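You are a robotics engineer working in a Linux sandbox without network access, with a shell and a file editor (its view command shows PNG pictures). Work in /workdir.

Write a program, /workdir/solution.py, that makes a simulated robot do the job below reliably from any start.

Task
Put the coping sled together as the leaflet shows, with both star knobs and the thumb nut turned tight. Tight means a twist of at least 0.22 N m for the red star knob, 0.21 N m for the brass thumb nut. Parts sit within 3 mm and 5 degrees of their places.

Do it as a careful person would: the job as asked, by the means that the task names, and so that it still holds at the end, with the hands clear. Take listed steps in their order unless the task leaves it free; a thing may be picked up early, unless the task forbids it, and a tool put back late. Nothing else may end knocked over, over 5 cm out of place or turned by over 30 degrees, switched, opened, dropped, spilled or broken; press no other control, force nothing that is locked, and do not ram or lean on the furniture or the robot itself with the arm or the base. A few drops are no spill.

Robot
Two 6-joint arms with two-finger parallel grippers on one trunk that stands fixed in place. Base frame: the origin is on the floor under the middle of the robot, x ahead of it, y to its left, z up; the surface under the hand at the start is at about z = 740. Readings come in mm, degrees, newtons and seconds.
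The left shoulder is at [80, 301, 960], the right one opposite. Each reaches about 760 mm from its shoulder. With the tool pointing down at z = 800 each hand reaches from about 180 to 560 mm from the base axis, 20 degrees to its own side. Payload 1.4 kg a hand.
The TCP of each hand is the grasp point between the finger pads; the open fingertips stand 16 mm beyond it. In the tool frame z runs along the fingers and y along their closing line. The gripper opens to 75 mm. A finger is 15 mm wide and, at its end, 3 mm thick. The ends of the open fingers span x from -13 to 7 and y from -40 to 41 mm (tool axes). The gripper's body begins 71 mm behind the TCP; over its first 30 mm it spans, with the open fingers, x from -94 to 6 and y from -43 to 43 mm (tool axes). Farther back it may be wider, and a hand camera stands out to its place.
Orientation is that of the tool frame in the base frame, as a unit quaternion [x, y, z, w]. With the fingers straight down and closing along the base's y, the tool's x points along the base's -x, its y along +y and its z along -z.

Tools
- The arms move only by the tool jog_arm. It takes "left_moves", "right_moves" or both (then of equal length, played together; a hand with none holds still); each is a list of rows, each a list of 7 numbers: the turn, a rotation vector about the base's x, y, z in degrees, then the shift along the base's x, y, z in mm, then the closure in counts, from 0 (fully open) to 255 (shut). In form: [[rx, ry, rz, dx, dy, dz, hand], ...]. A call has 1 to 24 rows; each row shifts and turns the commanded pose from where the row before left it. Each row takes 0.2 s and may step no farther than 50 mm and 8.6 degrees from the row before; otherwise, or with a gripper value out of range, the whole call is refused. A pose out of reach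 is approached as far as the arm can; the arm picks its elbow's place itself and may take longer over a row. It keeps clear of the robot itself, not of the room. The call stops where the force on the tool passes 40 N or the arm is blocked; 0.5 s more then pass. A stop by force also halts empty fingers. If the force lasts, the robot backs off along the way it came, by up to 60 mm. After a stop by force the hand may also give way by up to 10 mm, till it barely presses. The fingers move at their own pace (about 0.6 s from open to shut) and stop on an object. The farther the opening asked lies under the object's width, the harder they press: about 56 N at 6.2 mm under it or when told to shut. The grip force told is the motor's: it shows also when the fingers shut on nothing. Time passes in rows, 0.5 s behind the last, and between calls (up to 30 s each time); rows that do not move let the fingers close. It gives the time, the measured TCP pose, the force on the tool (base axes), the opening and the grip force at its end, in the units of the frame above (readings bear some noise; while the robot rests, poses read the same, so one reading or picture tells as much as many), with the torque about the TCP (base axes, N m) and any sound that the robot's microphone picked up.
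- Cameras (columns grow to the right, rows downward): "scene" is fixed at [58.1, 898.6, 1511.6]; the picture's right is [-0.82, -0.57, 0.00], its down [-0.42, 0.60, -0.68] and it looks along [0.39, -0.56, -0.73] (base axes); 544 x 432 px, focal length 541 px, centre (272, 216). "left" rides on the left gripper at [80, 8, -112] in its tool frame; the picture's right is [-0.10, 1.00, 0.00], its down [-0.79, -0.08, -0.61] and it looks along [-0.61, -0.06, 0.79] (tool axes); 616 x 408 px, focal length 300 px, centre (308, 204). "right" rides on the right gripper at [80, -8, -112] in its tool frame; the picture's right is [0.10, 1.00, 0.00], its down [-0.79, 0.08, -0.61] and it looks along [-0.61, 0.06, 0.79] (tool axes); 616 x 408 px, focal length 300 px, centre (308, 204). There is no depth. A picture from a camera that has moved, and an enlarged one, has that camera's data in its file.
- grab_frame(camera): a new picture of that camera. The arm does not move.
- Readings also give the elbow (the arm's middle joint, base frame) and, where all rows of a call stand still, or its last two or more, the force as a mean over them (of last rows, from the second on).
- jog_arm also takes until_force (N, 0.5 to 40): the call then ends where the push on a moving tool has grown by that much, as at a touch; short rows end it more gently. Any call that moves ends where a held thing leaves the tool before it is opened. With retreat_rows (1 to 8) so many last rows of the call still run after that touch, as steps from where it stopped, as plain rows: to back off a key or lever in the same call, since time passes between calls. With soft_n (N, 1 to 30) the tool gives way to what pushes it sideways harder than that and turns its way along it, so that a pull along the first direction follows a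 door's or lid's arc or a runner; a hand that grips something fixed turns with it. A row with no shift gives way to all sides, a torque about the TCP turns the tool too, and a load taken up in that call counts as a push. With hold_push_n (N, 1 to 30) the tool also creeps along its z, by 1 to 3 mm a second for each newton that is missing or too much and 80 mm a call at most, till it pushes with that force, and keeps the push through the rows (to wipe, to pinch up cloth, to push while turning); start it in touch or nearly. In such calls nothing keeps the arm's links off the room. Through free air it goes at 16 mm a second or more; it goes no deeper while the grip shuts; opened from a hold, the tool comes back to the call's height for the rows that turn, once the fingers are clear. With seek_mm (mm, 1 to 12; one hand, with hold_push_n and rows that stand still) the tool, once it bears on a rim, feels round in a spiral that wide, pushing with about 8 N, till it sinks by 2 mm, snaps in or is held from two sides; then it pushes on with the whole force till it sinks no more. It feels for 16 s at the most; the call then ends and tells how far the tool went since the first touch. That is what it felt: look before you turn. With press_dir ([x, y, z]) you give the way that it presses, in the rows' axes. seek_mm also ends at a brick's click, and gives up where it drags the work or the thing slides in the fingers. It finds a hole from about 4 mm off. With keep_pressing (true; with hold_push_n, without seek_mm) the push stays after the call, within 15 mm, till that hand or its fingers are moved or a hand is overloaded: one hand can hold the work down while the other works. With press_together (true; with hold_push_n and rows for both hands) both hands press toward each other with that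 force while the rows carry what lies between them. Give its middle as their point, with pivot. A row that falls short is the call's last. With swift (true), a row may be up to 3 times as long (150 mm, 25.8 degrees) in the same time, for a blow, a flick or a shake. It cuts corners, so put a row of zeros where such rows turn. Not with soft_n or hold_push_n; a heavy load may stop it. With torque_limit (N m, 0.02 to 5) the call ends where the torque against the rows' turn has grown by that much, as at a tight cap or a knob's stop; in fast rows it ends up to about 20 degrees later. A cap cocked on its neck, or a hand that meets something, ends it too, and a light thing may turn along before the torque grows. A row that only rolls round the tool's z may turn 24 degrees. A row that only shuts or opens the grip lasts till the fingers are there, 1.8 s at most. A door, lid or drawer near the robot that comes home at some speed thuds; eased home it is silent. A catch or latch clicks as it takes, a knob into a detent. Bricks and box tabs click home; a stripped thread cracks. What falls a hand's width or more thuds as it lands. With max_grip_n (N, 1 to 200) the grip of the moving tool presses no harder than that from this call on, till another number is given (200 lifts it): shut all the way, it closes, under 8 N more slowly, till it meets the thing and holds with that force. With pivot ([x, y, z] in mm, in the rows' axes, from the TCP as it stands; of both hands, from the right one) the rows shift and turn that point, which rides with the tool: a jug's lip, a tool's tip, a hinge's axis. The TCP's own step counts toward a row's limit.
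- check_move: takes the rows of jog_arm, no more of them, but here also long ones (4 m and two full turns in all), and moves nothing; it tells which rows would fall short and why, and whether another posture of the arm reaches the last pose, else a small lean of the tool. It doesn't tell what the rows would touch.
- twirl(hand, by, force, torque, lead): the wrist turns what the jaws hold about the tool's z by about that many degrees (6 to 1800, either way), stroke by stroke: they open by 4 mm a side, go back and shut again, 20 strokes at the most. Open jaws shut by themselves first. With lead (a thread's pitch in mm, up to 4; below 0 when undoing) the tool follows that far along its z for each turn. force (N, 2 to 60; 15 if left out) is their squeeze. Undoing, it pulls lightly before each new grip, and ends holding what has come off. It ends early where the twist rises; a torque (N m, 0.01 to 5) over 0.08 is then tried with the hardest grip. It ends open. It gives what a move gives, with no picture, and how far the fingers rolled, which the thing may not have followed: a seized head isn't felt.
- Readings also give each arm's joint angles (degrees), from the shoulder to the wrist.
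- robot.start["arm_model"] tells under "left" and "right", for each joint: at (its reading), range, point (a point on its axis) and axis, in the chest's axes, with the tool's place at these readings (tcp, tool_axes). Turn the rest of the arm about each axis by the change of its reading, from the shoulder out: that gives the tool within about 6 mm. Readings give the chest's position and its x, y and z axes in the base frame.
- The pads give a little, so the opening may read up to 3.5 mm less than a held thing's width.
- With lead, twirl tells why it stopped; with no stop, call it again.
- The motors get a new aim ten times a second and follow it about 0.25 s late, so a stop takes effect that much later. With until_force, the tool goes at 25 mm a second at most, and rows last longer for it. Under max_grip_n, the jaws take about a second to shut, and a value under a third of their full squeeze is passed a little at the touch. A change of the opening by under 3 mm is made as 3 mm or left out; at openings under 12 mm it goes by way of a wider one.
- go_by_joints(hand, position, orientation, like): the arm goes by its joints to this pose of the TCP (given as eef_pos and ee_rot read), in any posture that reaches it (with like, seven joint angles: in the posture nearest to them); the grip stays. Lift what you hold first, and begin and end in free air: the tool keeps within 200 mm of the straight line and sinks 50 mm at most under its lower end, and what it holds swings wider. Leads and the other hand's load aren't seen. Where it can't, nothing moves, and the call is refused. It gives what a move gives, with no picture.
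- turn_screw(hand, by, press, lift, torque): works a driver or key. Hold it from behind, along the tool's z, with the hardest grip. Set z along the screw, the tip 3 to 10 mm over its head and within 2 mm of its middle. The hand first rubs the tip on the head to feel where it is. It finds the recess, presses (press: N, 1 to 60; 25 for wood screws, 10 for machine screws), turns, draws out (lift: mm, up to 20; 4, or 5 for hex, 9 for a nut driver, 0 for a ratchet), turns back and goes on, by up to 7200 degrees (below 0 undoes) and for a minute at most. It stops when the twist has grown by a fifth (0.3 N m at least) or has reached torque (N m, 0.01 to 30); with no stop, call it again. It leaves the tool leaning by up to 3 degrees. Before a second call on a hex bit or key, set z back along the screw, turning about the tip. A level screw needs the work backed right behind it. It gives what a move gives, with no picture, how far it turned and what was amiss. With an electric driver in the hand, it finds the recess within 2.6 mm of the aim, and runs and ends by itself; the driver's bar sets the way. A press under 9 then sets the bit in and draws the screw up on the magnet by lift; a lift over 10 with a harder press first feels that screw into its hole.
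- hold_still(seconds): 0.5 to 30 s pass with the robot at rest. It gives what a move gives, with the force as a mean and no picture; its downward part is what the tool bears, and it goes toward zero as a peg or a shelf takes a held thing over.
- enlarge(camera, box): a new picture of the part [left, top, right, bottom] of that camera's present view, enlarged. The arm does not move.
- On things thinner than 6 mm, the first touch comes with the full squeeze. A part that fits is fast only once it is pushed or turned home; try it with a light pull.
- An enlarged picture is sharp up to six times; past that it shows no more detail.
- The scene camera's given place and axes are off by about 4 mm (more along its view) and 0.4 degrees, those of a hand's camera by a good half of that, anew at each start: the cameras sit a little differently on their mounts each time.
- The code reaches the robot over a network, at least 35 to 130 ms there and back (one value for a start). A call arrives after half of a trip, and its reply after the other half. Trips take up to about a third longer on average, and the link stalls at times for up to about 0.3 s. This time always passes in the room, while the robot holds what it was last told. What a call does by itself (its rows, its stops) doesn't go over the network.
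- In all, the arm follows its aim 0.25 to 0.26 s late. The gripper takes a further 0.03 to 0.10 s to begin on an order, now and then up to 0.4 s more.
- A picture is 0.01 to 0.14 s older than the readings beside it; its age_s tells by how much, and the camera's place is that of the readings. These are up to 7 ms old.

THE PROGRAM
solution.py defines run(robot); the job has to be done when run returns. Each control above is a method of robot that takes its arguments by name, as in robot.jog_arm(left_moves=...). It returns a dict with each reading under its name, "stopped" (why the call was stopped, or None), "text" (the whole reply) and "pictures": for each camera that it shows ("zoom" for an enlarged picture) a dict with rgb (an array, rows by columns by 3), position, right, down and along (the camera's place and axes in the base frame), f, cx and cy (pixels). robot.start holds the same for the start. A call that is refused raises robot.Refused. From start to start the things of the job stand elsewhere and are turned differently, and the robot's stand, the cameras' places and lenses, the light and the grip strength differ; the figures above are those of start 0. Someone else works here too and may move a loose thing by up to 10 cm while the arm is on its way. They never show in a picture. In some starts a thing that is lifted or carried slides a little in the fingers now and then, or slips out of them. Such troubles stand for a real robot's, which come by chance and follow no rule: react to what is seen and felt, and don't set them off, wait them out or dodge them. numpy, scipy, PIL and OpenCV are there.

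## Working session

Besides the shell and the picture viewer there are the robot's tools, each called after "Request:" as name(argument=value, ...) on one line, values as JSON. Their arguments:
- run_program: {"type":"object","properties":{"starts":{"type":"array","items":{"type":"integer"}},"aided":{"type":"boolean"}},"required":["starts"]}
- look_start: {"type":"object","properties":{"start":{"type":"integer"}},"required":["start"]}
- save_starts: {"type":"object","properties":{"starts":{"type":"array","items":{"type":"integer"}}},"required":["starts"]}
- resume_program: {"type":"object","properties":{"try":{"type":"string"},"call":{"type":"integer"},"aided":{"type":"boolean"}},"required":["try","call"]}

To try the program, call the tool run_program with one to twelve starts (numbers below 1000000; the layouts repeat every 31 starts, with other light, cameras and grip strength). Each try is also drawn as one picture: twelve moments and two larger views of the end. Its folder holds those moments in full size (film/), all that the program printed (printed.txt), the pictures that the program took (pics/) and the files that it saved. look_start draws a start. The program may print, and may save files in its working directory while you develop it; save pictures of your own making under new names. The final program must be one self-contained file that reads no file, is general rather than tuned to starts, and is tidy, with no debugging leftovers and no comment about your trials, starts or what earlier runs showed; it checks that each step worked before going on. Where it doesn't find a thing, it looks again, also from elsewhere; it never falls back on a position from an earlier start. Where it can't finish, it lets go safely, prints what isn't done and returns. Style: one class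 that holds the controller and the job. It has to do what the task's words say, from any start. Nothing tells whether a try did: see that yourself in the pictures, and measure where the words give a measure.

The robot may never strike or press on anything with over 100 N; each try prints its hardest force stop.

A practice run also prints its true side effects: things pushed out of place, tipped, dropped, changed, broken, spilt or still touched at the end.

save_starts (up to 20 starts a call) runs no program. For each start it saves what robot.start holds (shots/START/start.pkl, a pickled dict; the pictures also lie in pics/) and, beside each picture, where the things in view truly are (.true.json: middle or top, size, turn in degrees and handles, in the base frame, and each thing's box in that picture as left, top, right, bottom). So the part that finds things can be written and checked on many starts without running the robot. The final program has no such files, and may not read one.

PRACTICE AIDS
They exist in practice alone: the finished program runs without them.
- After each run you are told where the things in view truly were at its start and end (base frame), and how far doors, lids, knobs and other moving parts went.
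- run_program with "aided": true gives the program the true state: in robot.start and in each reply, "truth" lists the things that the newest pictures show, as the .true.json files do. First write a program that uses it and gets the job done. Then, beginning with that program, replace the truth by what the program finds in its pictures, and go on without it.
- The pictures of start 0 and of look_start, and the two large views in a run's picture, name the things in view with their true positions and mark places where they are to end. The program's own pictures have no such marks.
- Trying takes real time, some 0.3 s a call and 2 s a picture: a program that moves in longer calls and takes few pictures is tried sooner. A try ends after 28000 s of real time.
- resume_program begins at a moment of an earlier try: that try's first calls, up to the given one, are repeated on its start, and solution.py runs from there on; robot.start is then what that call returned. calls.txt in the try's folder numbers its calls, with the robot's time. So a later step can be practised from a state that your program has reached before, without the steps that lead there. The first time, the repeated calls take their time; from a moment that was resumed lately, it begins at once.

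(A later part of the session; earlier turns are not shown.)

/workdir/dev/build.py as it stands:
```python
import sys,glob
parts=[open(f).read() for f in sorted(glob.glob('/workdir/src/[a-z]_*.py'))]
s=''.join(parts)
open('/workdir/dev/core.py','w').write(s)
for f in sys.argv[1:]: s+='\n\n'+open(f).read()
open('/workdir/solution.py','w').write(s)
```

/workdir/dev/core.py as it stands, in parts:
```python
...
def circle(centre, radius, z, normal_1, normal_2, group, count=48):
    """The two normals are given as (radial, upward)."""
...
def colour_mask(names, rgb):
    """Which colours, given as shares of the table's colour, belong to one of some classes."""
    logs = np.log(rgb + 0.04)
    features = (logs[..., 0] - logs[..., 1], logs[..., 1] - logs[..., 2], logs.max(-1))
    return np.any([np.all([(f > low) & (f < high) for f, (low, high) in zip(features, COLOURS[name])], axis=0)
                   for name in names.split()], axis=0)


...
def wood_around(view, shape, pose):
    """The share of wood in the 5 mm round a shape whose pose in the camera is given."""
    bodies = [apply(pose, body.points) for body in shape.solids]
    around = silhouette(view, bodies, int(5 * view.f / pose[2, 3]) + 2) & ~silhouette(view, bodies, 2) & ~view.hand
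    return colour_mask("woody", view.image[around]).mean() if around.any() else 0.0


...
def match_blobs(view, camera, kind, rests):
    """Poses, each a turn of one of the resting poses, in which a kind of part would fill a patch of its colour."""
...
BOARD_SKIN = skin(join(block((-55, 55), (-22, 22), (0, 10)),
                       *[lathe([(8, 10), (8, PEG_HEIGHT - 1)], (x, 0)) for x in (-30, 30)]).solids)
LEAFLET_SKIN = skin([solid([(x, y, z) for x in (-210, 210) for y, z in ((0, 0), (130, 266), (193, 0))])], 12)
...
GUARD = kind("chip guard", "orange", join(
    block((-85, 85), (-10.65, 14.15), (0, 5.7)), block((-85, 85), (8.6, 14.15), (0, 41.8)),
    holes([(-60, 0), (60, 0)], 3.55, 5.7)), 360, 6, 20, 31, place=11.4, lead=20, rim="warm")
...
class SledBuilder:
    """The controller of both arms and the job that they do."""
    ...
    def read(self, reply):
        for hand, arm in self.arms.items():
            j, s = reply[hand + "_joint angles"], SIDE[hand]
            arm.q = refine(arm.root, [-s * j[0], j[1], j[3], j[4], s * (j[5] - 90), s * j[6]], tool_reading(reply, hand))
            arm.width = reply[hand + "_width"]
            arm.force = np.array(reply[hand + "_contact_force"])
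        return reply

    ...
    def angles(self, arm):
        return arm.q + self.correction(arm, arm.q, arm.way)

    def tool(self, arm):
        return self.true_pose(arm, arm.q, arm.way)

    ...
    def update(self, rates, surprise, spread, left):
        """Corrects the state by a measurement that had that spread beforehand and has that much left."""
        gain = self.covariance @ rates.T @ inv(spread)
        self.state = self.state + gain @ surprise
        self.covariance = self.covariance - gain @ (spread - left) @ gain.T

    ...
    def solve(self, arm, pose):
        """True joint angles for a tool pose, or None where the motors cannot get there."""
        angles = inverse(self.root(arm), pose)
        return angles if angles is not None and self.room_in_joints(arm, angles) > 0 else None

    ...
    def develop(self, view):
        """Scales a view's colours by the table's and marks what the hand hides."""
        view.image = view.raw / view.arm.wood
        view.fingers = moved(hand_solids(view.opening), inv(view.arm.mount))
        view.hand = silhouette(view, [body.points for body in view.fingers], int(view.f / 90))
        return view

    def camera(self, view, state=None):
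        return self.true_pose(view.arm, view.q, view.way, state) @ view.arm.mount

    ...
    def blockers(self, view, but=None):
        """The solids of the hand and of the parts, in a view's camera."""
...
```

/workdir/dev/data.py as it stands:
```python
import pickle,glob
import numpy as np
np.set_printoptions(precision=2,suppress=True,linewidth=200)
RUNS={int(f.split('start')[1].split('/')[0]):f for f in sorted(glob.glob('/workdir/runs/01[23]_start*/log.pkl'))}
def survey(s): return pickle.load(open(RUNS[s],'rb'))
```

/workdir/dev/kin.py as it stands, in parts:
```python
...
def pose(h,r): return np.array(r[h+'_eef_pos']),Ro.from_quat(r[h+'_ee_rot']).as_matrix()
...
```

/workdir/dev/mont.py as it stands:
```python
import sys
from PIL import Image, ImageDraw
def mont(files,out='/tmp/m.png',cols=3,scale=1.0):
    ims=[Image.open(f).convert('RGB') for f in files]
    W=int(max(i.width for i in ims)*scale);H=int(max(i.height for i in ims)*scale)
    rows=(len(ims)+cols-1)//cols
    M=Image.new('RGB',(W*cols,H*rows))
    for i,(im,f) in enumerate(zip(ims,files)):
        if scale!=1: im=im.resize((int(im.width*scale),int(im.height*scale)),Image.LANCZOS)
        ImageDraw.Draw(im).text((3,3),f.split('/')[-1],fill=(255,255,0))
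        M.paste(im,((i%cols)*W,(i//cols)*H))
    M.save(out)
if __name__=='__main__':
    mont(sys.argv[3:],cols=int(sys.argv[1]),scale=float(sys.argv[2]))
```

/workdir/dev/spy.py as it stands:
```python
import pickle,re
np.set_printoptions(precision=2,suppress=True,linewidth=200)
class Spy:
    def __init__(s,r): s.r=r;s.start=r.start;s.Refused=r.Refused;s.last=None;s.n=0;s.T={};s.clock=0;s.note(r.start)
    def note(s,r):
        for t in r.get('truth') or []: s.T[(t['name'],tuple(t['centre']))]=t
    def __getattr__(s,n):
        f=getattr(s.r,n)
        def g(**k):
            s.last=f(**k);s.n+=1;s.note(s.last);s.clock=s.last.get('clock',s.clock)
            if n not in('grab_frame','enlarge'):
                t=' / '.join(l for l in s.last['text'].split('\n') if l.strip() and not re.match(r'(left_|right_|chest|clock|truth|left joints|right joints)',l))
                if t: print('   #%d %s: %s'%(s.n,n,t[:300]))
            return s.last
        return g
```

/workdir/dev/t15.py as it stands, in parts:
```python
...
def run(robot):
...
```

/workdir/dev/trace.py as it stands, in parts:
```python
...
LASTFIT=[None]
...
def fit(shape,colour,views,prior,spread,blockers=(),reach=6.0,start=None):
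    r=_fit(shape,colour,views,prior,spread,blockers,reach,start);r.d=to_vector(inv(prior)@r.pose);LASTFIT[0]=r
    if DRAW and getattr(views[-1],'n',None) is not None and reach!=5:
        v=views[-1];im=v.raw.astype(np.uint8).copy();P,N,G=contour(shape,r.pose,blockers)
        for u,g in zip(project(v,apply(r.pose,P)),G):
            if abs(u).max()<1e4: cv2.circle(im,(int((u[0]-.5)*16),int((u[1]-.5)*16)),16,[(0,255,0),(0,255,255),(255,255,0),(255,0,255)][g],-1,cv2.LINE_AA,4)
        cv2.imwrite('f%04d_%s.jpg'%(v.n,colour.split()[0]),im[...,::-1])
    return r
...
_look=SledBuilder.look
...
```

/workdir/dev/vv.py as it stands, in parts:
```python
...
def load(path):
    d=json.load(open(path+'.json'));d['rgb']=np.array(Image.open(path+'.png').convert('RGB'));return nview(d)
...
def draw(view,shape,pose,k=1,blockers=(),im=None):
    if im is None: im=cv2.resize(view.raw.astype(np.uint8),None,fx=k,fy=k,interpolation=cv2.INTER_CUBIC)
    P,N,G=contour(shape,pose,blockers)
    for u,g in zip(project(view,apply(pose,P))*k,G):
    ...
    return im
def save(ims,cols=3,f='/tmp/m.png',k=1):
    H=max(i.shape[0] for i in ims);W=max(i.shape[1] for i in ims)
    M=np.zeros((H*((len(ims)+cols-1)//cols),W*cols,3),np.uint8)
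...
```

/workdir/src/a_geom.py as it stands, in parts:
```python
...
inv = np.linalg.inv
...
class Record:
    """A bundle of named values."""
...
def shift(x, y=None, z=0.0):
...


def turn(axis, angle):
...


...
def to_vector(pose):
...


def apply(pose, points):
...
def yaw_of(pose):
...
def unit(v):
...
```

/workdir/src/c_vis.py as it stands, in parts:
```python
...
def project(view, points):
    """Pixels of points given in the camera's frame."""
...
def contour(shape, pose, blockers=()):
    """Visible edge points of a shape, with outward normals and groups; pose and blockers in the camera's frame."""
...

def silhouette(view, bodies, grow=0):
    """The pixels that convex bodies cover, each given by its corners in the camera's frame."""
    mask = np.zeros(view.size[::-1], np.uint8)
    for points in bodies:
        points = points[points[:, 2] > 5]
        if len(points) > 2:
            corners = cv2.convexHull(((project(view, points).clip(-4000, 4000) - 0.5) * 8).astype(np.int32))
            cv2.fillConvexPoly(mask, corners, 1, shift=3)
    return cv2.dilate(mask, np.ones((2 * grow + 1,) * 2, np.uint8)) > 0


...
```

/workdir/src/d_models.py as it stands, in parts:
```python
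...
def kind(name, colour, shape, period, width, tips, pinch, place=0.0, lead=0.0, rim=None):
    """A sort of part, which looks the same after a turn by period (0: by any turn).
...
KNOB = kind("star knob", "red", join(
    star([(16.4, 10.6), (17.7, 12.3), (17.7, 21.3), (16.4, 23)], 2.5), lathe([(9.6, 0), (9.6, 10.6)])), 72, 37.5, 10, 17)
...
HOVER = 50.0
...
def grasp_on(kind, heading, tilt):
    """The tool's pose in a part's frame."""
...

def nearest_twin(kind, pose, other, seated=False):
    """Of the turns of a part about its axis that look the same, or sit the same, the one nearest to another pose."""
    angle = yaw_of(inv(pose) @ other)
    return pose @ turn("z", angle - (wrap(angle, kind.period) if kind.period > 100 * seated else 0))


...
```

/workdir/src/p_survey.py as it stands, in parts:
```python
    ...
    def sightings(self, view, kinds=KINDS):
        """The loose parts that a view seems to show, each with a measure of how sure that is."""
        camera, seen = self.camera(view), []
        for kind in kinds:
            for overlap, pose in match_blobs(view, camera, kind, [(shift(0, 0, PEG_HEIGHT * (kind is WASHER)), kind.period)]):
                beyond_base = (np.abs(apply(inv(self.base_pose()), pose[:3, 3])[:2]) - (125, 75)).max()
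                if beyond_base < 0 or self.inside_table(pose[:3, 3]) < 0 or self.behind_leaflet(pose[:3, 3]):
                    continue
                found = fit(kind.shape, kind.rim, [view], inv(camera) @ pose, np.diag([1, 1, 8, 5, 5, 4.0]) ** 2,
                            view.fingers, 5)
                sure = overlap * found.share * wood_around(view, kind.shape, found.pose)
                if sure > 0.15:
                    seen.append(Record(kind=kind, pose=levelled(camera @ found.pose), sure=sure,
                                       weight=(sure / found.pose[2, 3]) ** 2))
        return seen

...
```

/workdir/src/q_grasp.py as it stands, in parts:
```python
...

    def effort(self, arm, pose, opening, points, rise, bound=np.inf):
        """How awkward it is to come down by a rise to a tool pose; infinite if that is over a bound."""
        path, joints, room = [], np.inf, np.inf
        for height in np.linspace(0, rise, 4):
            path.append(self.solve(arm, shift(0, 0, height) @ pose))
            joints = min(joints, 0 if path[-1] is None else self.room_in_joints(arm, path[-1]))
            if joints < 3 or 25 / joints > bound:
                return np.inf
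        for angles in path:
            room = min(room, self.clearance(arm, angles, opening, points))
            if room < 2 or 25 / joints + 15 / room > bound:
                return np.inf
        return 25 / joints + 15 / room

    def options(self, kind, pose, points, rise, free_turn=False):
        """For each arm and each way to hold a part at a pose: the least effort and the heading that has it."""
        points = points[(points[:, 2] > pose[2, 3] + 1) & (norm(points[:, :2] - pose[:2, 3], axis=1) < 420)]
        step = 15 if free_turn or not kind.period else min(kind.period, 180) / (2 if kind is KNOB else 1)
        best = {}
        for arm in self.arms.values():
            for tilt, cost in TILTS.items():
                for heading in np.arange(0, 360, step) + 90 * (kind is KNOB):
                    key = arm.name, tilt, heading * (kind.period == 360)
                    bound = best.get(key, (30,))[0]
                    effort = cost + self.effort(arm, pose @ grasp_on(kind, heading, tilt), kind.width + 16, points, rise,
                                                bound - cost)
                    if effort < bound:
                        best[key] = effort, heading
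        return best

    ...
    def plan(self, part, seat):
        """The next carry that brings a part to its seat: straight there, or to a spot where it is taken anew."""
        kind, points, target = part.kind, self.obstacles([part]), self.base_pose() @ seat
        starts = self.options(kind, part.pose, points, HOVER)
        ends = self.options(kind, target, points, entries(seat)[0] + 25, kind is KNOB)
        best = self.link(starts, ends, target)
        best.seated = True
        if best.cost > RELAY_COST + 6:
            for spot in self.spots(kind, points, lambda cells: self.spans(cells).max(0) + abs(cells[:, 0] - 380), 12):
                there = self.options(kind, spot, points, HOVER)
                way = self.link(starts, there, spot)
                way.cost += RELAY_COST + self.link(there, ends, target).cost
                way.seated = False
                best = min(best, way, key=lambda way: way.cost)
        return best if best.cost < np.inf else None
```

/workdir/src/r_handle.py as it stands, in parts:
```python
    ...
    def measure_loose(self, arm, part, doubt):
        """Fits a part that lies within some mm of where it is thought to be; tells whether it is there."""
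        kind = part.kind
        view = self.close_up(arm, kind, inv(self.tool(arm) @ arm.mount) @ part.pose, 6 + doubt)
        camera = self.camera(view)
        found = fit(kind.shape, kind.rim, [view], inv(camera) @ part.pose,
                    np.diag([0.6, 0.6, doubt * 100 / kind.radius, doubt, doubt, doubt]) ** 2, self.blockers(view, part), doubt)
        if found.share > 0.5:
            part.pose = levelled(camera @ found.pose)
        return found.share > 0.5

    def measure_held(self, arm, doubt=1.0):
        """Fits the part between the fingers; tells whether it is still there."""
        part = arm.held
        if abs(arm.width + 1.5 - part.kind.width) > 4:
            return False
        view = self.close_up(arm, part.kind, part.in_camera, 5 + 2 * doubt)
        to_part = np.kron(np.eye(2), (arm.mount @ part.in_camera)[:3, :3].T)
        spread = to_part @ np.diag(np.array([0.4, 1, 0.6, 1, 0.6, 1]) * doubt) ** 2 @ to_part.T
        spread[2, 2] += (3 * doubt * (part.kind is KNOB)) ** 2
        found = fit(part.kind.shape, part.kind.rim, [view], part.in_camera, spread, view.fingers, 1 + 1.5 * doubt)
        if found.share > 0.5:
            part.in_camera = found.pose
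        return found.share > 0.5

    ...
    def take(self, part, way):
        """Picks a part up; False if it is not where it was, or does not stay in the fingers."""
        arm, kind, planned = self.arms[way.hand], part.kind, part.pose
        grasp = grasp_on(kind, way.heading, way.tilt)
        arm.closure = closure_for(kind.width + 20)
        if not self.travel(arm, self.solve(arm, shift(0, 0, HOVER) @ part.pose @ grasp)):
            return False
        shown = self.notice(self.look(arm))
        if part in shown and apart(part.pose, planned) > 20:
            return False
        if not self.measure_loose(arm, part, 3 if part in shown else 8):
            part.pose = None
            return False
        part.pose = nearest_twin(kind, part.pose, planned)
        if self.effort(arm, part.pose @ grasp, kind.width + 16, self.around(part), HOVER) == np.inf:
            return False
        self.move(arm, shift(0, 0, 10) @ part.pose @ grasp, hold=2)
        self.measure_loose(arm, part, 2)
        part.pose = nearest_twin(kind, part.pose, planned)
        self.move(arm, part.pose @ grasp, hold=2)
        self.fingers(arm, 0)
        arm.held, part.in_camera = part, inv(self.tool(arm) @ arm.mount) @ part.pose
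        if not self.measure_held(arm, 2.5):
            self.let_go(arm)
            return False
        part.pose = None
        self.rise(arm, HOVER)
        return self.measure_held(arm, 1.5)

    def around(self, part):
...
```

Request:
run_program(starts=[1])

```text
start 1: the program ran to its end; ended at 83 s after 78 calls; force stops 0; side effects: cs guard is still touched; picture: runs/015_start1/film.png
truly, at the start (base frame, mm): green sled base middle [431.0, 152.0, 787.0], turned -33.0 degrees; cherry fence block middle [297.0, 389.0, 749.0], turned -10.0 degrees; black spacer middle [407.0, -238.0, 747.0], turned 31.0 degrees; thick steel washer middle [370.0, -51.0, 759.0], turned -93.0 degrees; cherry fence block middle [393.0, 434.0, 749.0], turned 74.0 degrees; black spacer middle [537.0, -14.0, 747.0], turned -97.0 degrees; thick steel washer middle [367.0, -111.0, 759.0], turned -93.0 degrees; blue clamp bar middle [396.0, 547.0, 745.0], turned -45.0 degrees; walnut grip middle [297.0, -210.0, 775.0], turned 72.0 degrees; orange chip guard middle [500.0, 433.0, 761.0], turned 102.0 degrees; red star knob middle [615.0, -147.0, 752.0], turned 31.0 degrees; red star knob middle [304.0, -106.0, 752.0], turned 74.0 degrees; brass thumb nut middle [521.0, -94.0, 748.0], turned -39.0 degrees; peg board middle [368.0, -81.0, 751.0], turned -93.0 degrees; leaflet middle [694.0, 184.0, 873.0], turned -90.0 degrees
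truly, at the end (base frame, mm): green sled base middle [431.0, 152.0, 787.0], turned -33.0 degrees; cherry fence block middle [297.0, 389.0, 749.0], turned -10.0 degrees; black spacer middle [407.0, -238.0, 747.0], turned 31.0 degrees; thick steel washer middle [370.0, -51.0, 759.0], turned -93.0 degrees; cherry fence block middle [393.0, 434.0, 749.0], turned 74.0 degrees; black spacer middle [537.0, -14.0, 747.0], turned -97.0 degrees; thick steel washer middle [367.0, -111.0, 759.0], turned -93.0 degrees; blue clamp bar middle [396.0, 547.0, 745.0], turned -45.0 degrees; walnut grip middle [297.0, -210.0, 775.0], turned 72.0 degrees; orange chip guard middle [483.0, 190.0, 786.0], turned -33.0 degrees; red star knob middle [615.0, -147.0, 752.0], turned 31.0 degrees; red star knob middle [304.0, -106.0, 752.0], turned 74.0 degrees; brass thumb nut middle [521.0, -94.0, 748.0], turned -39.0 degrees; leaflet middle [694.0, 184.0, 873.0], turned -90.0 degrees; peg board middle [368.0, -81.0, 751.0], turned -93.0 degrees; red rosette middle [215.0, -760.0, 753.0], turned -180.0 degrees
True [433.02 159.5  326.92] [('chip guard', array([503., 448., 739.])), ('fence block', array([393., 443., 740.])), ('fence block', array([296., 398., 741.])), ('spacer', array([ 411., -235.,  737.])), ('spacer', array([542.,  -7., 738.])), ('clamp bar', array([395., 558., 738.])), ('washer', array([ 369., -106.,  756.])), ('washer', array([371., -46., 760.])), ('star knob', array([ 306., -103.,  743.])), ('star knob', array([ 617., -143.,  741.])), ('walnut grip', array([ 299., -207.,  740.])), ('thumb nut', array([525., -89., 740.]))]
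[36 44s] plan chip guard ('left', 15, np.float64(0.0), np.float64(2.5), True, array([465.77, 209.77, 752.  ]), -33)
take failed
[39 56s] plan chip guard ('left', 15, np.float64(0.0), np.float64(2.5), True, array([465.77, 209.77, 752.  ]), -33)
[42 57s] measure_loose share 0.89 n 206 d [ 0.4 -0.4  0.1  0.4  0.1  0.9]
[44 59s] measure_loose share 0.82 n 193 d [ 0.4  0.   0.   0.8  0.5 -0.7]
[47 62s] measure_held True w 5.3 share 0.65 n 76 d [ 0.3 -0.7  0.1 -0.7  0.6  0.1]
[49 64s] measure_held True w 5.3 share 0.66 n 73 d [ 0.   0.  -0.1 -1.3  0.1  0. ]
[51 69s] measure_held True w 5.3 share 0.69 n 78 d [-0.   0.6 -0.2  0.   0.3  2. ]
[53 69s] misfit z35 [-0.45 -1.49  0.4   1.04 -0.67 -7.55] | share 0.96 n 152 d [-0.  -0.2  0.2  0.  -0.5  0.9]
[56 71s] misfit z28 [-0.14 -0.52  0.14  0.83  0.36 -7.04] | share 0.97 n 144 d [-0.  -0.1  0.1  0.1 -0.   0.3]
[59 72s] misfit z28 [-0.37  0.27 -0.38  2.56 -0.12 -0.85] | share 0.94 n 137 d [-0.1 -0.  -0.  -0.1 -0.   0.5]
[62 74s] misfit z28 [-0.46  0.37 -0.03  2.59  0.03 -0.8 ] | share 0.96 n 137 d [-0.1  0.   0.   0.1 -0.1  0. ]
[65 75s] misfit z28 [-0.49  0.38  0.08  2.63  0.01 -0.79] | share 0.97 n 138 d [-0.1  0.   0.   0.1  0.1 -0.1]
[68 77s] misfit z28 [-0.52  0.39  0.16  2.65  0.01 -0.82] | share 0.97 n 138 d [-0.1  0.   0.  -0.1 -0.  -0.1]
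[71 78s] misfit z28 [-0.59  0.41 -0.08  2.32 -0.14 -0.7 ] | share 0.97 n 139 d [-0.1  0.  -0.  -0.  -0.1 -0.1]
[74 80s] misfit z28 [-0.62  0.43 -0.06  2.33 -0.1  -0.73] | share 0.96 n 137 d [-0.1  0.   0.   0.1 -0.  -0.2]
[77 81s] misfit z28 [-0.63  0.43  0.01  2.31 -0.11 -0.58] | share 0.97 n 138 d [-0.1  0.   0.1  0.1  0.1 -0.1]
thread_on failed
```

```bash
cd /workdir/runs/015_start1 && ls . pics | head -80 | tr '\n' ' '; python3 ../../dev/mont.py 3 0.8 f0042* f0044* f0047* f0049* f0051* f0053* f0056* f0059* f0077*
```

```text
.: calls.txt f0006_green.jpg f0007_dark.jpg f0011_green.jpg f0013_green.jpg f0015_green.jpg f0019_green.jpg f0024_dark.jpg f0028_green.jpg f0030_green.jpg f0032_green.jpg f0034_green.jpg f0042_warm.jpg f0044_warm.jpg f0047_warm.jpg f0049_warm.jpg f0051_warm.jpg f0053_green.jpg f0056_green.jpg f0059_green.jpg f0062_green.jpg f0065_green.jpg f0068_green.jpg f0071_green.jpg f0074_green.jpg f0077_green.jpg film film.png pics printed.txt solution.py  pics: 000_left.json 000_left.png 000_right.json 000_right.png 000_scene.json 000_scene.png 007_left.json 007_left.png 008_zoom.json 008_zoom.png 010_left.json 010_left.png 013_left.json 013_left.png 015_left.json 015_left.png 017_left.json 017_left.png 020_left.json 020_left.png 022_left.json 022_left.png 027_right.json 027_right.png 028_zoom.json 028_zoom.png 030_right.json 030_right.png 033_right.json 033_right.png 035_right.json 035_right.png 037_right.json 037_right.png 040_right.json 040_right.png 042_right.json 042_right.png 046_left.json 046_left.png 048_left.json 048_left.png 049_zoom.json 049_zoom.png 052_zoom.json 052_zoom.png 
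```

View /tmp/m.png

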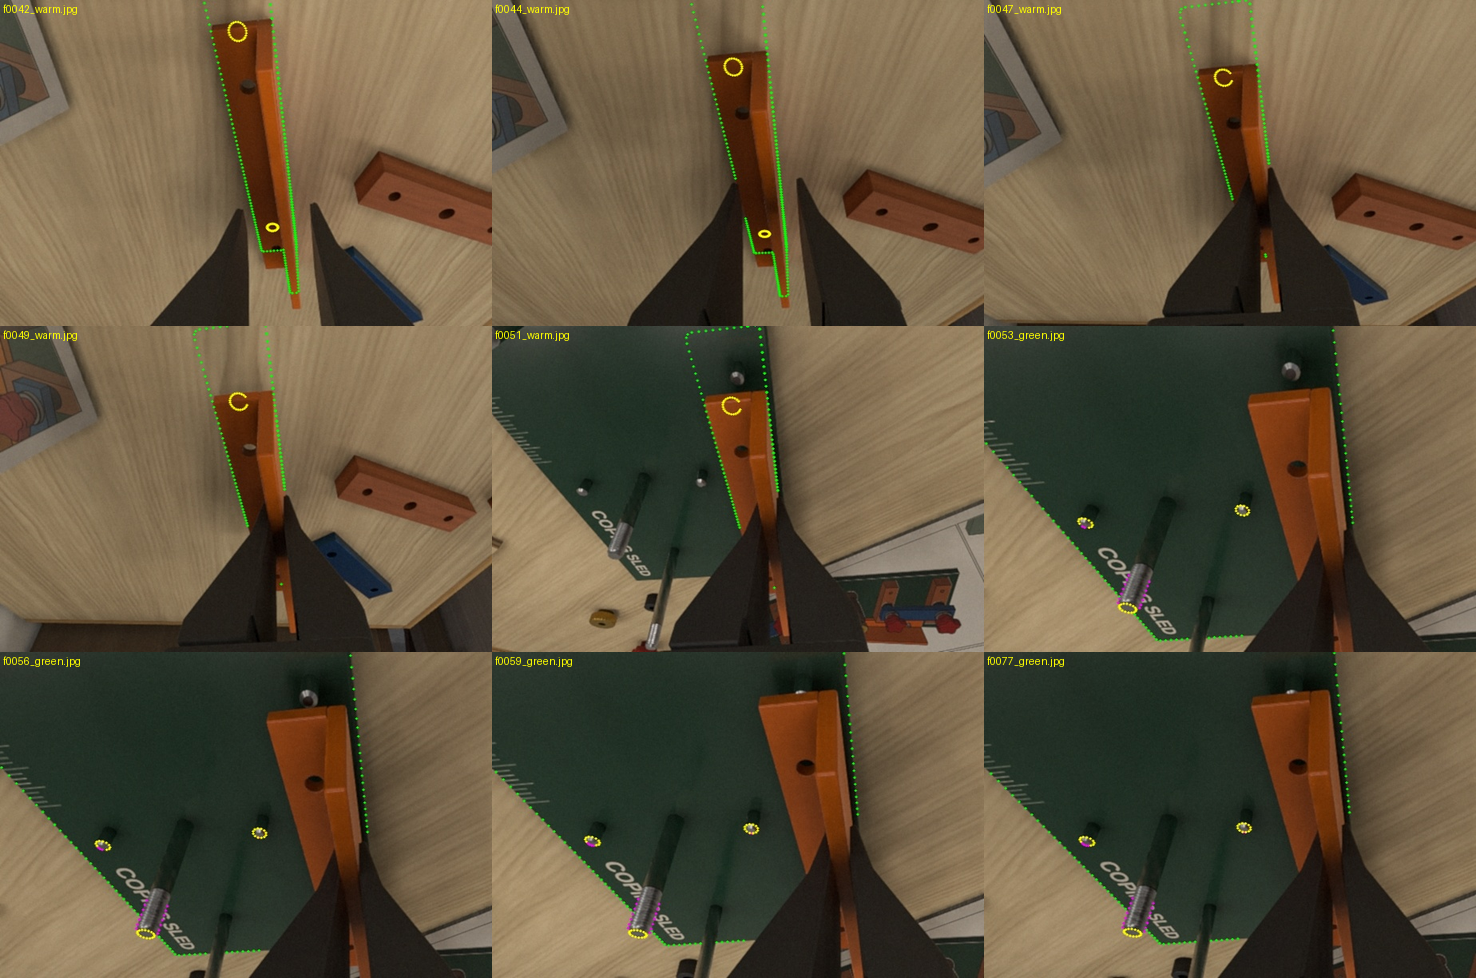

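```bash
cd /workdir && cat >> dev/trace.py <<'E'
LOG=[]
def look(S,arm,*a,**k):
    v=_look(S,arm,*a,**k);v.n=S.robot.n
    LOG.append(dict(n=v.n,h=arm.name,q=v.q.copy(),way=v.way.copy(),width=v.opening,state=S.state.copy(),cov=S.covariance.astype(np.float32),mount=arm.mount,wood=arm.wood,base=S.base,table=S.table,
        fix={k:f[0] for k,f in S.fixtures.items()},parts=[dict(pose=p.pose,mounted=p.mounted,seat=p.seat,in_camera=p.in_camera,held=p is arm.held,rest=getattr(p,'rest',None)) for p in S.parts],
        pic=dict(f=v.f,centre=v.centre,pose=v.pose)))
    with open('views.pkl','ab') as f: pickle.dump(LOG.pop(),f)
    return v
SledBuilder.look=look
E
cat > dev/rp.py <<'E'
from vv import *
def logs(run):
    f=open(f'/workdir/runs/{run}/views.pkl','rb');L=[]
    while 1:
        try: L.append(pickle.load(f))
        except EOFError: break
    P=[p for p in sorted(glob.glob(f'/workdir/runs/{run}/pics/*.png'),key=lambda p:int(p.split('/')[-1].split('_')[0])) if '/000_' not in p]
    for e,p in zip(L,P[len(P)-len(L):]): e['file']=p
    return {e['n']:e for e in L}
def replay(run,n,L=None):
    e=(L or logs(run))[n];s=int(run.split('start')[1].split('_')[0])
    S=SledBuilder(Record(start=pickle.load(open('/workdir/shots/0/start.pkl','rb'))));a=S.arms[e['h']]
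    S.state,S.covariance,S.base,S.table=e['state'],e['cov'].astype(float),e['base'],e['table'];a.mount,a.wood,a.q,a.way,a.width=e['mount'],e['wood'],e['q'],e['way'],e['width']
    S.fixtures={k:(p,{'leaflet':LEAFLET_SKIN,'board':BOARD_SKIN}[k]) for k,p in e['fix'].items()}
    for p,d in zip(S.parts,e['parts']):
        p.__dict__.update(d)
        if d['held']: a.held=p
    raw=np.array(Image.open(e['file']).convert('RGB'),np.float32)
    v=Record(raw=raw,size=np.array(raw.shape[1::-1]),arm=a,q=e['q'],way=e['way'],opening=e['width'],**e['pic'])
    return S,S.develop(v)
E
cat >> dev/t15.py <<'E'
_nudge=SledBuilder.nudge
def nudge(S,arm,*a):
    d=S.drive;q0=arm.q.copy();w0=arm.way.copy();c0=arm.command.copy();want=[]
    def drive(arm,path,*aa,**k): want.append(path[-1]-S.angles(arm));return d(arm,path,*aa,**k)
    S.drive=drive;r=_nudge(S,arm,*a);del S.drive
    print('    want',want[0],'way',w0.astype(int),'got',arm.q-q0,'lag',arm.command-arm.q,'model',arm.friction[:,0]+arm.friction[:,1]*arm.way)
    return r
SledBuilder.nudge=nudge
E
python3 dev/build.py dev/spy.py dev/trace.py dev/t15.py
```

```text
(no output)
```

Request:
run_program(starts=[1])

```text
start 1: the program ran to its end; ended at 82 s after 76 calls; force stops 0; side effects: cs guard is still touched; picture: runs/016_start1/film.png
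truly, at the start (base frame, mm): green sled base middle [431.0, 152.0, 787.0], turned -33.0 degrees; cherry fence block middle [297.0, 389.0, 749.0], turned -10.0 degrees; black spacer middle [407.0, -238.0, 747.0], turned 31.0 degrees; thick steel washer middle [370.0, -51.0, 759.0], turned -93.0 degrees; cherry fence block middle [393.0, 434.0, 749.0], turned 74.0 degrees; black spacer middle [537.0, -14.0, 747.0], turned -97.0 degrees; thick steel washer middle [367.0, -111.0, 759.0], turned -93.0 degrees; blue clamp bar middle [396.0, 547.0, 745.0], turned -45.0 degrees; walnut grip middle [297.0, -210.0, 775.0], turned 72.0 degrees; orange chip guard middle [500.0, 433.0, 761.0], turned 102.0 degrees; red star knob middle [615.0, -147.0, 752.0], turned 31.0 degrees; red star knob middle [304.0, -106.0, 752.0], turned 74.0 degrees; brass thumb nut middle [521.0, -94.0, 748.0], turned -39.0 degrees; peg board middle [368.0, -81.0, 751.0], turned -93.0 degrees; leaflet middle [694.0, 184.0, 873.0], turned -90.0 degrees
truly, at the end (base frame, mm): green sled base middle [431.0, 152.0, 787.0], turned -33.0 degrees; cherry fence block middle [297.0, 389.0, 749.0], turned -10.0 degrees; black spacer middle [407.0, -238.0, 747.0], turned 31.0 degrees; thick steel washer middle [370.0, -51.0, 759.0], turned -93.0 degrees; cherry fence block middle [393.0, 434.0, 749.0], turned 74.0 degrees; black spacer middle [537.0, -14.0, 747.0], turned -97.0 degrees; thick steel washer middle [367.0, -111.0, 759.0], turned -93.0 degrees; blue clamp bar middle [396.0, 547.0, 745.0], turned -45.0 degrees; walnut grip middle [297.0, -210.0, 775.0], turned 72.0 degrees; orange chip guard middle [479.0, 193.0, 786.0], turned -33.0 degrees; red star knob middle [615.0, -147.0, 752.0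], turned 31.0 degrees; red star knob middle [304.0, -106.0, 752.0], turned 74.0 degrees; brass thumb nut middle [521.0, -94.0, 748.0], turned -39.0 degrees; leaflet middle [694.0, 184.0, 873.0], turned -90.0 degrees; peg board middle [368.0, -81.0, 751.0], turned -93.0 degrees; red rosette middle [215.0, -760.0, 753.0], turned -180.0 degrees
8]
[54 70s] misfit z28 [ 0.06 -0.42  0.03  1.18  0.21 -4.27] | share 0.94 n 142 d [-0.  -0.   0.   0.  -0.3  0.2]
    want [ 0.    0.    1.19 -1.97  0.12  0.  ] way [-1 -1  1 -1 -1  1] got [ 0.01 -0.19  1.16 -1.46  0.28 -0.03] lag [-0.42 -1.91  0.87 -2.07  1.06  0.65] model [-0.43 -1.93  0.86 -1.88  1.05  0.7 ]
[57 71s] misfit z28 [ 0.1   0.    0.07  1.63  0.29 -1.24] | share 0.93 n 136 d [-0.1 -0.1  0.  -0.  -0.4  0.4]
    want [ 0.    0.21  0.   -0.46  0.16  0.  ] way [-1 -1  1 -1  1  1] got [-0.08  0.09  0.16 -0.22  0.25  0.22] lag [-0.3   1.97  0.78 -2.13  0.96  0.4 ] model [-0.43  1.95  0.86 -2.03  0.99  0.7 ]
[60 73s] misfit z28 [-0.06  0.09 -0.16  1.35  0.18 -1.06] | share 0.95 n 137 d [-0.1  0.   0.  -0.4 -0.3 -0.2]
    want [ 0.    0.18  0.   -0.39  0.08 -0.18] way [-1  1  1 -1  1  1] got [-0.06 -0.08  0.08 -0.09  0.11 -0.1 ] lag [-0.27  2.21  0.8  -2.33  0.97 -1.43] model [-0.43  2.12  0.86 -2.21  0.98 -1.35]
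[63 74s] misfit z28 [-0.12  0.11 -0.17  1.36  0.15 -1.01] | share 0.97 n 140 d [-0.1  0.1  0.1 -0.2 -0.2 -0.2]
    want [ 0.    0.18  0.   -0.39  0.08 -0.19] way [-1  1  1 -1  1 -1] got [-0.03 -0.07  0.07 -0.09  0.02 -0.06] lag [-0.26  2.36  0.83 -2.51  1.03 -1.47] model [-0.43  2.26  0.86 -2.39  1.01 -1.43]
[66 76s] misfit z28 [-0.16  0.13 -0.12  1.3   0.16 -0.99] | share 0.95 n 137 d [-0.1  0.   0.1 -0.2 -0.1 -0.3]
    want [ 0.    0.17  0.   -0.37  0.08 -0.14] way [-1  1  1 -1  1 -1] got [-0.07 -0.1   0.09 -0.09  0.11 -0.03] lag [-0.21  2.53  0.83 -2.67  0.99 -1.54] model [-0.43  2.43  0.86 -2.56  1.   -1.49]
[69 77s] misfit z28 [-0.27  0.15 -0.04  1.31  0.2  -0.91] | share 0.95 n 137 d [-0.   0.   0.  -0.2 -0.  -0.2]
    want [ 0.    0.16  0.   -0.36  0.11 -0.05] way [-1  1  1 -1  1 -1] got [ 0.01 -0.07  0.06 -0.09 -0.04 -0.09] lag [-0.22  2.65  0.82 -2.84  1.14 -1.46] model [-0.43  2.56  0.86 -2.73  1.08 -1.47]
[72 79s] misfit z28 [-0.31  0.17  0.04  1.27  0.22 -0.86] | share 0.95 n 137 d [-0.   0.   0.1 -0.1  0.2 -0.2]
    want [ 0.    0.15  0.   -0.35  0.12  0.  ] way [-1  1  1 -1  1 -1] got [-0.04 -0.07  0.07 -0.05  0.   -0.11] lag [-0.19  2.78  0.83 -3.03  1.21 -1.37] model [-0.43  2.69  0.86 -2.91  1.16 -1.47]
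[75 80s] misfit z28 [-0.34  0.21  0.1   1.3   0.21 -0.87] | share 0.96 n 136 d [-0.   0.   0.1  0.   0.3 -0.3]
    want [ 0.    0.15  0.   -0.36  0.13  0.08] way [-1  1  1 -1  1 -1] got [-0.05 -0.1   0.12 -0.13  0.16  0.44] lag [-0.18  2.94  0.81 -3.14  1.13  0.54] model [-0.43  2.84  0.86 -3.04  1.14  0.57]
thread_on failed
```

```bash
cd /workdir/dev && cat > r1.py <<'E'
from rp import *
run='016_start1';L=logs(run);print(list(L));ims=[]
for n in [k for k in L if 36<k<44]:
    S,v=replay(run,n,L);cam=S.camera(v);im=v.raw.astype(np.uint8)
    m=colour_mask(GUARD.colour,v.image)&~v.hand;im2=im.copy();im2[m]=(0,0,255);im2[v.hand]//=2
    for o,P in match_blobs(v,cam,GUARD,[(np.eye(4),360)]):
        print(n,o,P[:3,3],yaw_of(P));im2=draw(v,GUARD.shape,inv(cam)@P,im=im2)
    ims+=[draw(v,GUARD.shape,inv(cam)@S.parts[0].pose),im2]
save(ims[:4],2)
E
python3 r1.py
```

```text
[6, 7, 9, 11, 13, 15, 17, 19, 23, 24, 26, 28, 30, 32, 34, 36, 39, 40, 42, 45, 47, 49, 50, 51, 53, 54, 56, 57, 59, 60, 62, 63, 65, 66, 68, 69, 71, 72, 74, 75]
39 0.6555958516256283 [504.83 425.13 740.  ] 108.0
40 0.6528696009028419 [504.85 424.62 740.  ] 108.0
42 0.6035502958579881 [505.93 428.03 740.  ] 99.0
```

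View /tmp/m.png

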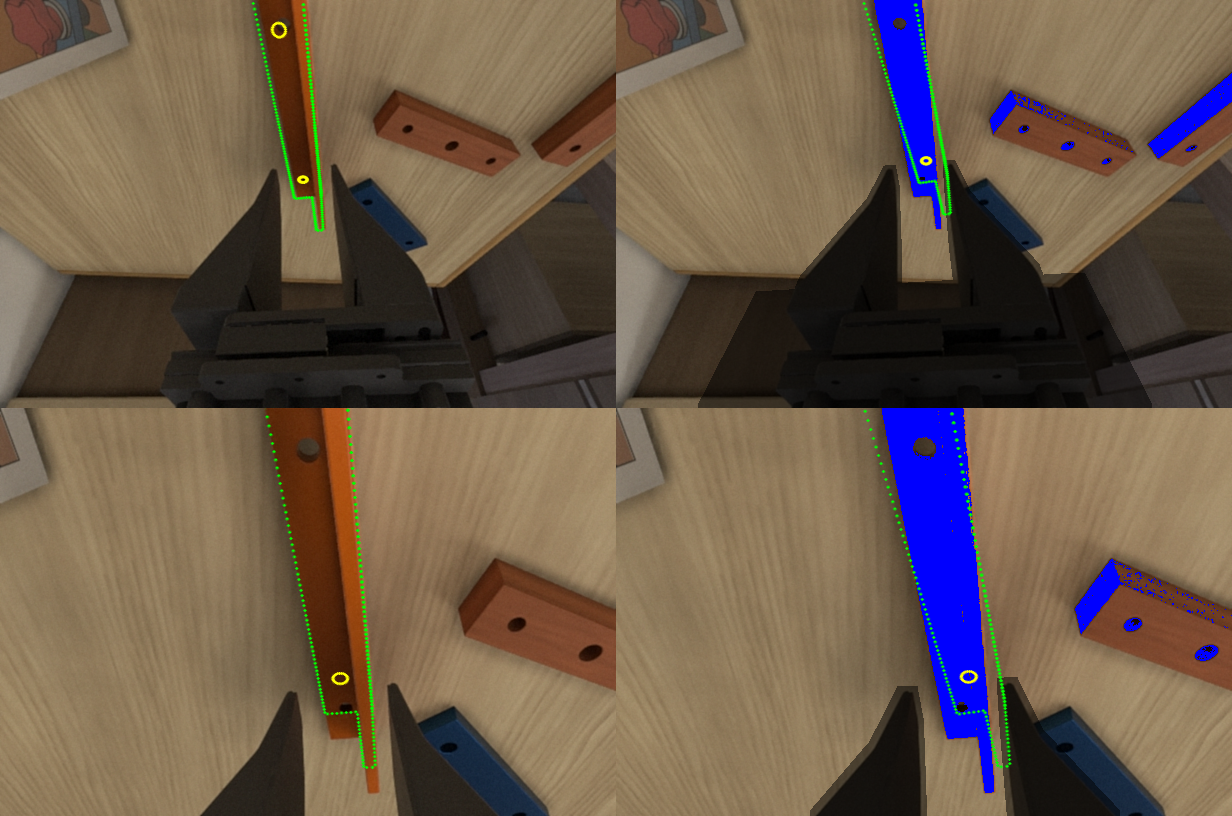

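```bash
cd /workdir && python3 - <<'E'
def sub(p,a,b,n=1):
    s=open(p).read();assert a in s,(p,a);open(p,'w').write(s.replace(a,b) if n==0 else s.replace(a,b,n))
sub('src/c_vis.py','def silhouette(','''def fit_part(kind, view, prior, spread, blockers, reach):
    """Fits a part; a long one is also tried farther along its length, where little of its outline tells."""
    best = first = fit(kind.shape, kind.rim, [view], prior, spread, blockers, reach)
    if kind.period > 100 and 0.4 < first.share < 0.96:
        for slide in (-8, 8, -16, 16, -24, 24):
            found = fit(kind.shape, kind.rim, [view], first.pose @ shift(slide, 0), spread, blockers, 4)
            best = found if found.share > best.share + 0.02 else best
    return best


def silhouette(''')
sub('src/p_survey.py','''                found = fit(kind.shape, kind.rim, [view], inv(camera) @ pose, np.diag([1, 1, 8, 5, 5, 4.0]) ** 2,
                            view.fingers, 5)
''','''                found = max((fit_part(kind, view, inv(camera) @ pose @ turn("z", flip), np.diag([1, 1, 8, 5, 5, 4.0]) ** 2,
                                      view.fingers, 5) for flip in ((0, 180) if kind is GUARD else (0,))),
                            key=lambda found: found.share)
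''')
sub('src/r_handle.py','''        found = fit(kind.shape, kind.rim, [view], inv(camera) @ part.pose,
                    np.diag([0.6, 0.6, doubt * 100 / kind.radius, doubt, doubt, doubt]) ** 2, self.blockers(view, part), doubt)
''','''        spread = np.diag([0.6, 0.6, doubt * 100 / kind.radius, doubt, doubt, doubt]) ** 2
        found = fit_part(kind, view, inv(camera) @ part.pose, spread, self.blockers(view, part), doubt)
''')
sub('src/r_handle.py','fit(part.kind.shape, part.kind.rim, [view], part.in_camera,','fit_part(part.kind, view, part.in_camera,')
sub('src/d_models.py','def nearest_twin','''def hover_over(kind, tool):
    """Where the tool waits before a grasp, so that its camera has the whole part in view."""
    back = unit(tool[:3, 0] * (1, 1, 0)) * 0.4 * kind.radius * (kind.period > 100)
    return shift(back + (0, 0, HOVER)) @ tool


def nearest_twin''')
sub('src/q_grasp.py','''    def effort(self, arm, pose, opening, points, rise, bound=np.inf):
        """How awkward it is to come down by a rise to a tool pose; infinite if that is over a bound."""''','''    def effort(self, arm, pose, start, opening, points, bound=np.inf):
        """How awkward it is to come straight to a tool pose from a start; infinite if that is over a bound."""''')
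sub('src/q_grasp.py','''        for height in np.linspace(0, rise, 4):
            path.append(self.solve(arm, shift(0, 0, height) @ pose))''','''        for step in np.linspace(0, start[:3, 3] - pose[:3, 3], 4):
            path.append(self.solve(arm, shift(step) @ pose))''')
sub('src/q_grasp.py','''    def options(self, kind, pose, points, rise, free_turn=False):
        """For each arm and each way to hold a part at a pose: the least effort and the heading that has it."""''','''    def options(self, kind, pose, points, rise=None):
        """For each arm and each way to hold a part at a pose: the least effort and the heading that has it.

        With a rise the pose is a seat, to which the part comes straight down from that height.
        """''')
sub('src/q_grasp.py','step = 15 if free_turn or not kind.period else min(kind.period, 180) / (2 if kind is KNOB else 1)','step = 180 if kind.period > 100 else 36 if kind is KNOB and not rise else 15')
sub('src/q_grasp.py','''                    bound = best.get(key, (30,))[0]
                    effort = cost + self.effort(arm, pose @ grasp_on(kind, heading, tilt), kind.width + 16, points, rise,
                                                bound - cost)
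''','''                    bound, tool = best.get(key, (30,))[0], pose @ grasp_on(kind, heading, tilt)
                    start = shift(0, 0, rise) @ tool if rise else hover_over(kind, tool)
                    effort = cost + self.effort(arm, tool, start, kind.width + 16, points, bound - cost)
''')
sub('src/q_grasp.py','points, HOVER)','points)',0)
sub('src/q_grasp.py',' + 25, kind is KNOB)',' + 25)')
sub('src/r_handle.py','self.solve(arm, shift(0, 0, HOVER) @ part.pose @ grasp)','self.solve(arm, hover_over(kind, part.pose @ grasp))')
sub('src/r_handle.py','self.effort(arm, part.pose @ grasp, kind.width + 16, self.around(part), HOVER)','self.effort(arm, part.pose @ grasp, self.tool(arm), kind.width + 16, self.around(part))')
open('dev/ed.py','w').write('''def sub(p,a,b,n=1):
    p='/workdir/'+p;s=open(p).read();assert a in s,(p,a);open(p,'w').write(s.replace(a,b) if n==0 else s.replace(a,b,n))
def cut(p,a,b,new):
    p='/workdir/'+p;s=open(p).read();i=s.index(a);j=s.index(b,i+1) if b else len(s);open(p,'w').write(s[:i]+new+s[j:])
''')
sub('dev/trace.py','DRAW=1','''_fp=fit_part
def fit_part(kind,view,prior,spread,blockers,reach):
    global DRAW
    d=DRAW;DRAW=0;r=_fp(kind,view,prior,spread,blockers,reach);DRAW=d;r.d=to_vector(inv(prior)@r.pose);LASTFIT[0]=r
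    if reach!=5: paint(view,kind.shape,r.pose,blockers,kind.name.split()[-1])
    return r
DRAW=1''')
s=open('dev/trace.py').read();a=s.index('    if DRAW and');b=s.index('    return r\n_fp')
s=s[:a]+"    if DRAW: paint(views[-1],shape,r.pose,blockers,'base')\n"+s[b:]+'''
def paint(v,shape,pose,blockers,tag):
    im=v.raw.astype(np.uint8).copy();P,N,G=contour(shape,pose,blockers)
    for u,g in zip(project(v,apply(pose,P)),G):
        if abs(u).max()<1e4: cv2.circle(im,(int((u[0]-.5)*16),int((u[1]-.5)*16)),16,[(0,255,0),(0,255,255),(255,255,0),(255,0,255)][g],-1,cv2.LINE_AA,4)
    cv2.imwrite('f%04d_%s.jpg'%(v.n,tag),im[...,::-1])
'''
open('dev/trace.py','w').write(s)
E
cd dev; cat > r1.py <<'E'
from rp import *
run='016_start1';L=logs(run)
for n in (39,40,42):
    S,v=replay(run,n,L);print(n,[(s.pose[:3,3],round(s.sure,2)) for s in S.sightings(v,[GUARD])])
E
python3 r1.py; python3 s5.py | cut -c1-100 | head -12;  cd ..; python3 dev/build.py dev/spy.py dev/trace.py dev/t15.py
```

```text
39 [(array([504.56, 429.47, 735.35]), np.float64(0.6))]
40 [(array([504.75, 427.83, 736.63]), np.float64(0.58))]
42 [(array([500.11, 443.5 , 741.16]), np.float64(0.54))]
0 6.6s 4/0 4/-0 3/-0 7/-2 2/-1 4/0 2/2 2/3 2/3 4/3 2/1 4/2 [('leaflet', array([  0., -10.,  -1.])), 
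1 7.2s 12/1 8/-0 8/0 5/-3 8/-3 10/0 4/2 5/-0 3/3 4/1 4/-0 6/-0 [('leaflet', array([  0.,  -6., -11.]
2 7.8s 7/0 3/0 6/-0 5/-2 4/-2 7/0 3/1 3/2 4/2 4/3 5/1 6/1 [('leaflet', array([709.,  40.])), ('board
3 6.6s 3/1 2/-0 3/-0 7/-2 2/-3 1/0 6/1 6/3 7/1 6/2 9/-0 9/-1 [('leaflet', array([-1., -8.,  9.])), (
5 6.2s -- 6/1 4/0 1/-1 3/-3 8/1 1/-0 1/-1 0/2 2/3 3/1 3/0 [('leaflet', array([ 0., -6., -6.])), ('bo
6 6.4s 8/1 2/0 3/1 3/-3 5/-2 5/0 4/1 4/1 3/2 4/2 4/1 5/1 [('leaflet', array([699., 135.])), ('board'
8 6.6s 9/-0 6/-0 7/1 2/-2 7/-1 8/0 2/3 1/3 4/0 1/1 3/0 3/-1 [('leaflet', array([609.,  55.])), ('boa
9 7.2s 7/0 6/1 5/1 9/-3 7/-2 8/0 7/2 5/4 6/3 8/1 10/1 6/1 [('leaflet', array([  1., -15.,  -4.])), (
10 6.8s 5/0 3/-0 3/0 1/-2 1/-1 6/-1 1/2 1/1 2/3 2/4 1/-1 1/1 [('leaflet', array([609.,  -5.])), ('bo
11 7.0s 7/1 6/0 6/0 4/-2 7/-2 18/0 4/2 4/4 3/5 3/2 3/2 5/1 [('leaflet', array([-1., -9., -2.])), ('b
13 6.9s 6/1 6/-0 7/1 6/-2 8/-2 5/0 3/1 2/3 5/1 4/2 5/-0 5/-0 [('leaflet', array([704.,  30.])), ('bo
15 6.3s 5/0 1/1 3/0 2/-3 2/-2 7/1 1/3 1/4 1/2 4/1 1/1 4/-1 [('leaflet', array([ 1., -7., -3.])), ('b
```

Request:
run_program(starts=[1])

```text
start 1: the program ran to its end; ended at 58 s after 40 calls; force stops 0; side effects: none; picture: runs/017_start1/film.png
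truly, at the start (base frame, mm): green sled base middle [431.0, 152.0, 787.0], turned -33.0 degrees; cherry fence block middle [297.0, 389.0, 749.0], turned -10.0 degrees; black spacer middle [407.0, -238.0, 747.0], turned 31.0 degrees; thick steel washer middle [370.0, -51.0, 759.0], turned -93.0 degrees; cherry fence block middle [393.0, 434.0, 749.0], turned 74.0 degrees; black spacer middle [537.0, -14.0, 747.0], turned -97.0 degrees; thick steel washer middle [367.0, -111.0, 759.0], turned -93.0 degrees; blue clamp bar middle [396.0, 547.0, 745.0], turned -45.0 degrees; walnut grip middle [297.0, -210.0, 775.0], turned 72.0 degrees; orange chip guard middle [500.0, 433.0, 761.0], turned 102.0 degrees; red star knob middle [615.0, -147.0, 752.0], turned 31.0 degrees; red star knob middle [304.0, -106.0, 752.0], turned 74.0 degrees; brass thumb nut middle [521.0, -94.0, 748.0], turned -39.0 degrees; peg board middle [368.0, -81.0, 751.0], turned -93.0 degrees; leaflet middle [694.0, 184.0, 873.0], turned -90.0 degrees
truly, at the end (base frame, mm): green sled base middle [431.0, 152.0, 787.0], turned -33.0 degrees; cherry fence block middle [297.0, 389.0, 749.0], turned -10.0 degrees; black spacer middle [407.0, -238.0, 747.0], turned 31.0 degrees; thick steel washer middle [370.0, -51.0, 759.0], turned -93.0 degrees; cherry fence block middle [393.0, 434.0, 749.0], turned 74.0 degrees; black spacer middle [537.0, -14.0, 747.0], turned -97.0 degrees; thick steel washer middle [367.0, -111.0, 759.0], turned -93.0 degrees; blue clamp bar middle [396.0, 547.0, 745.0], turned -45.0 degrees; orange chip guard middle [521.0, 520.0, 761.0], turned 98.0 degrees; red star knob middle [615.0, -147.0, 752.0], turned 31.0 degrees; red star knob middle [304.0, -106.0, 752.0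], turned 74.0 degrees; brass thumb nut middle [521.0, -94.0, 748.0], turned -39.0 degrees; leaflet middle [694.0, 184.0, 873.0], turned -90.0 degrees; red rosette middle [215.0, -760.0, 753.0], turned -180.0 degrees; notched maple strip middle [145.0, -780.0, 749.0], turned -90.0 degrees; notched maple strip middle [100.0, -780.0, 749.0], turned -90.0 degrees
True [432.92 159.26 326.96] [('chip guard', array([503., 445., 740.])), ('fence block', array([394., 443., 740.])), ('fence block', array([296., 397., 741.])), ('spacer', array([ 412., -235.,  737.])), ('spacer', array([542.,  -7., 738.])), ('clamp bar', array([398., 557., 737.])), ('washer', array([ 369., -107.,  757.])), ('washer', array([372., -47., 760.])), ('star knob', array([ 306., -103.,  743.])), ('star knob', array([ 618., -144.,  742.])), ('walnut grip', array([ 300., -207.,  740.])), ('thumb nut', array([525., -89., 740.]))]
[36 44s] plan chip guard ('left', 15, np.int64(0), np.float64(2.6), True, array([465.63, 209.55, 752.  ]), -33)
[40 57s] measure_loose share 0.00 n 0 d [ 0.  -0.2  1.6 -0.2 -0.1  1.8]
take failed
```

```bash
cd /workdir/dev && cat > r1.py <<'E'
from rp import *
ims=[]
for run,n in (('016_start1',39),('017_start1',39)):
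    S,v=replay(run,n);cam=S.camera(v);im=v.raw.astype(np.uint8)
    for o,P in match_blobs(v,cam,GUARD,[(np.eye(4),360)]):
        f0=fit(GUARD.shape,GUARD.rim,[v],inv(cam)@P,np.diag([1,1,8,5,5,4.])**2,v.fingers,5);print(o,P[:3,3],yaw_of(P),f0.share,f0.count,wood_around(v,GUARD.shape,f0.pose))
        for sl in (-8,8,-16,16,-24,24):
            f=fit(GUARD.shape,GUARD.rim,[v],f0.pose@shift(sl,0),np.diag([1,1,8,5,5,4.])**2,v.fingers,4);print(sl,f.share,f.count,(cam@f.pose)[:3,3])
        im=draw(v,GUARD.shape,f0.pose,im=im)
    ims.append(im)
save(ims,2)
E
python3 r1.py
```

```text
0.6555958516256283 [504.83 425.13 740.  ] 108.0 0.9759615384615384 203 0.9343463302752294
-8 0.964824120603015 192 [506.41 421.23 735.23]
8 0.9683257918552036 214 [502.52 438.67 735.07]
-16 0.9533678756476683 184 [507.42 416.64 735.38]
16 0.9915611814345991 235 [499.87 450.45 735.28]
-24 0.9497206703910615 170 [509.82 405.86 735.54]
24 0.991701244813278 239 [499.45 452.52 734.65]
```

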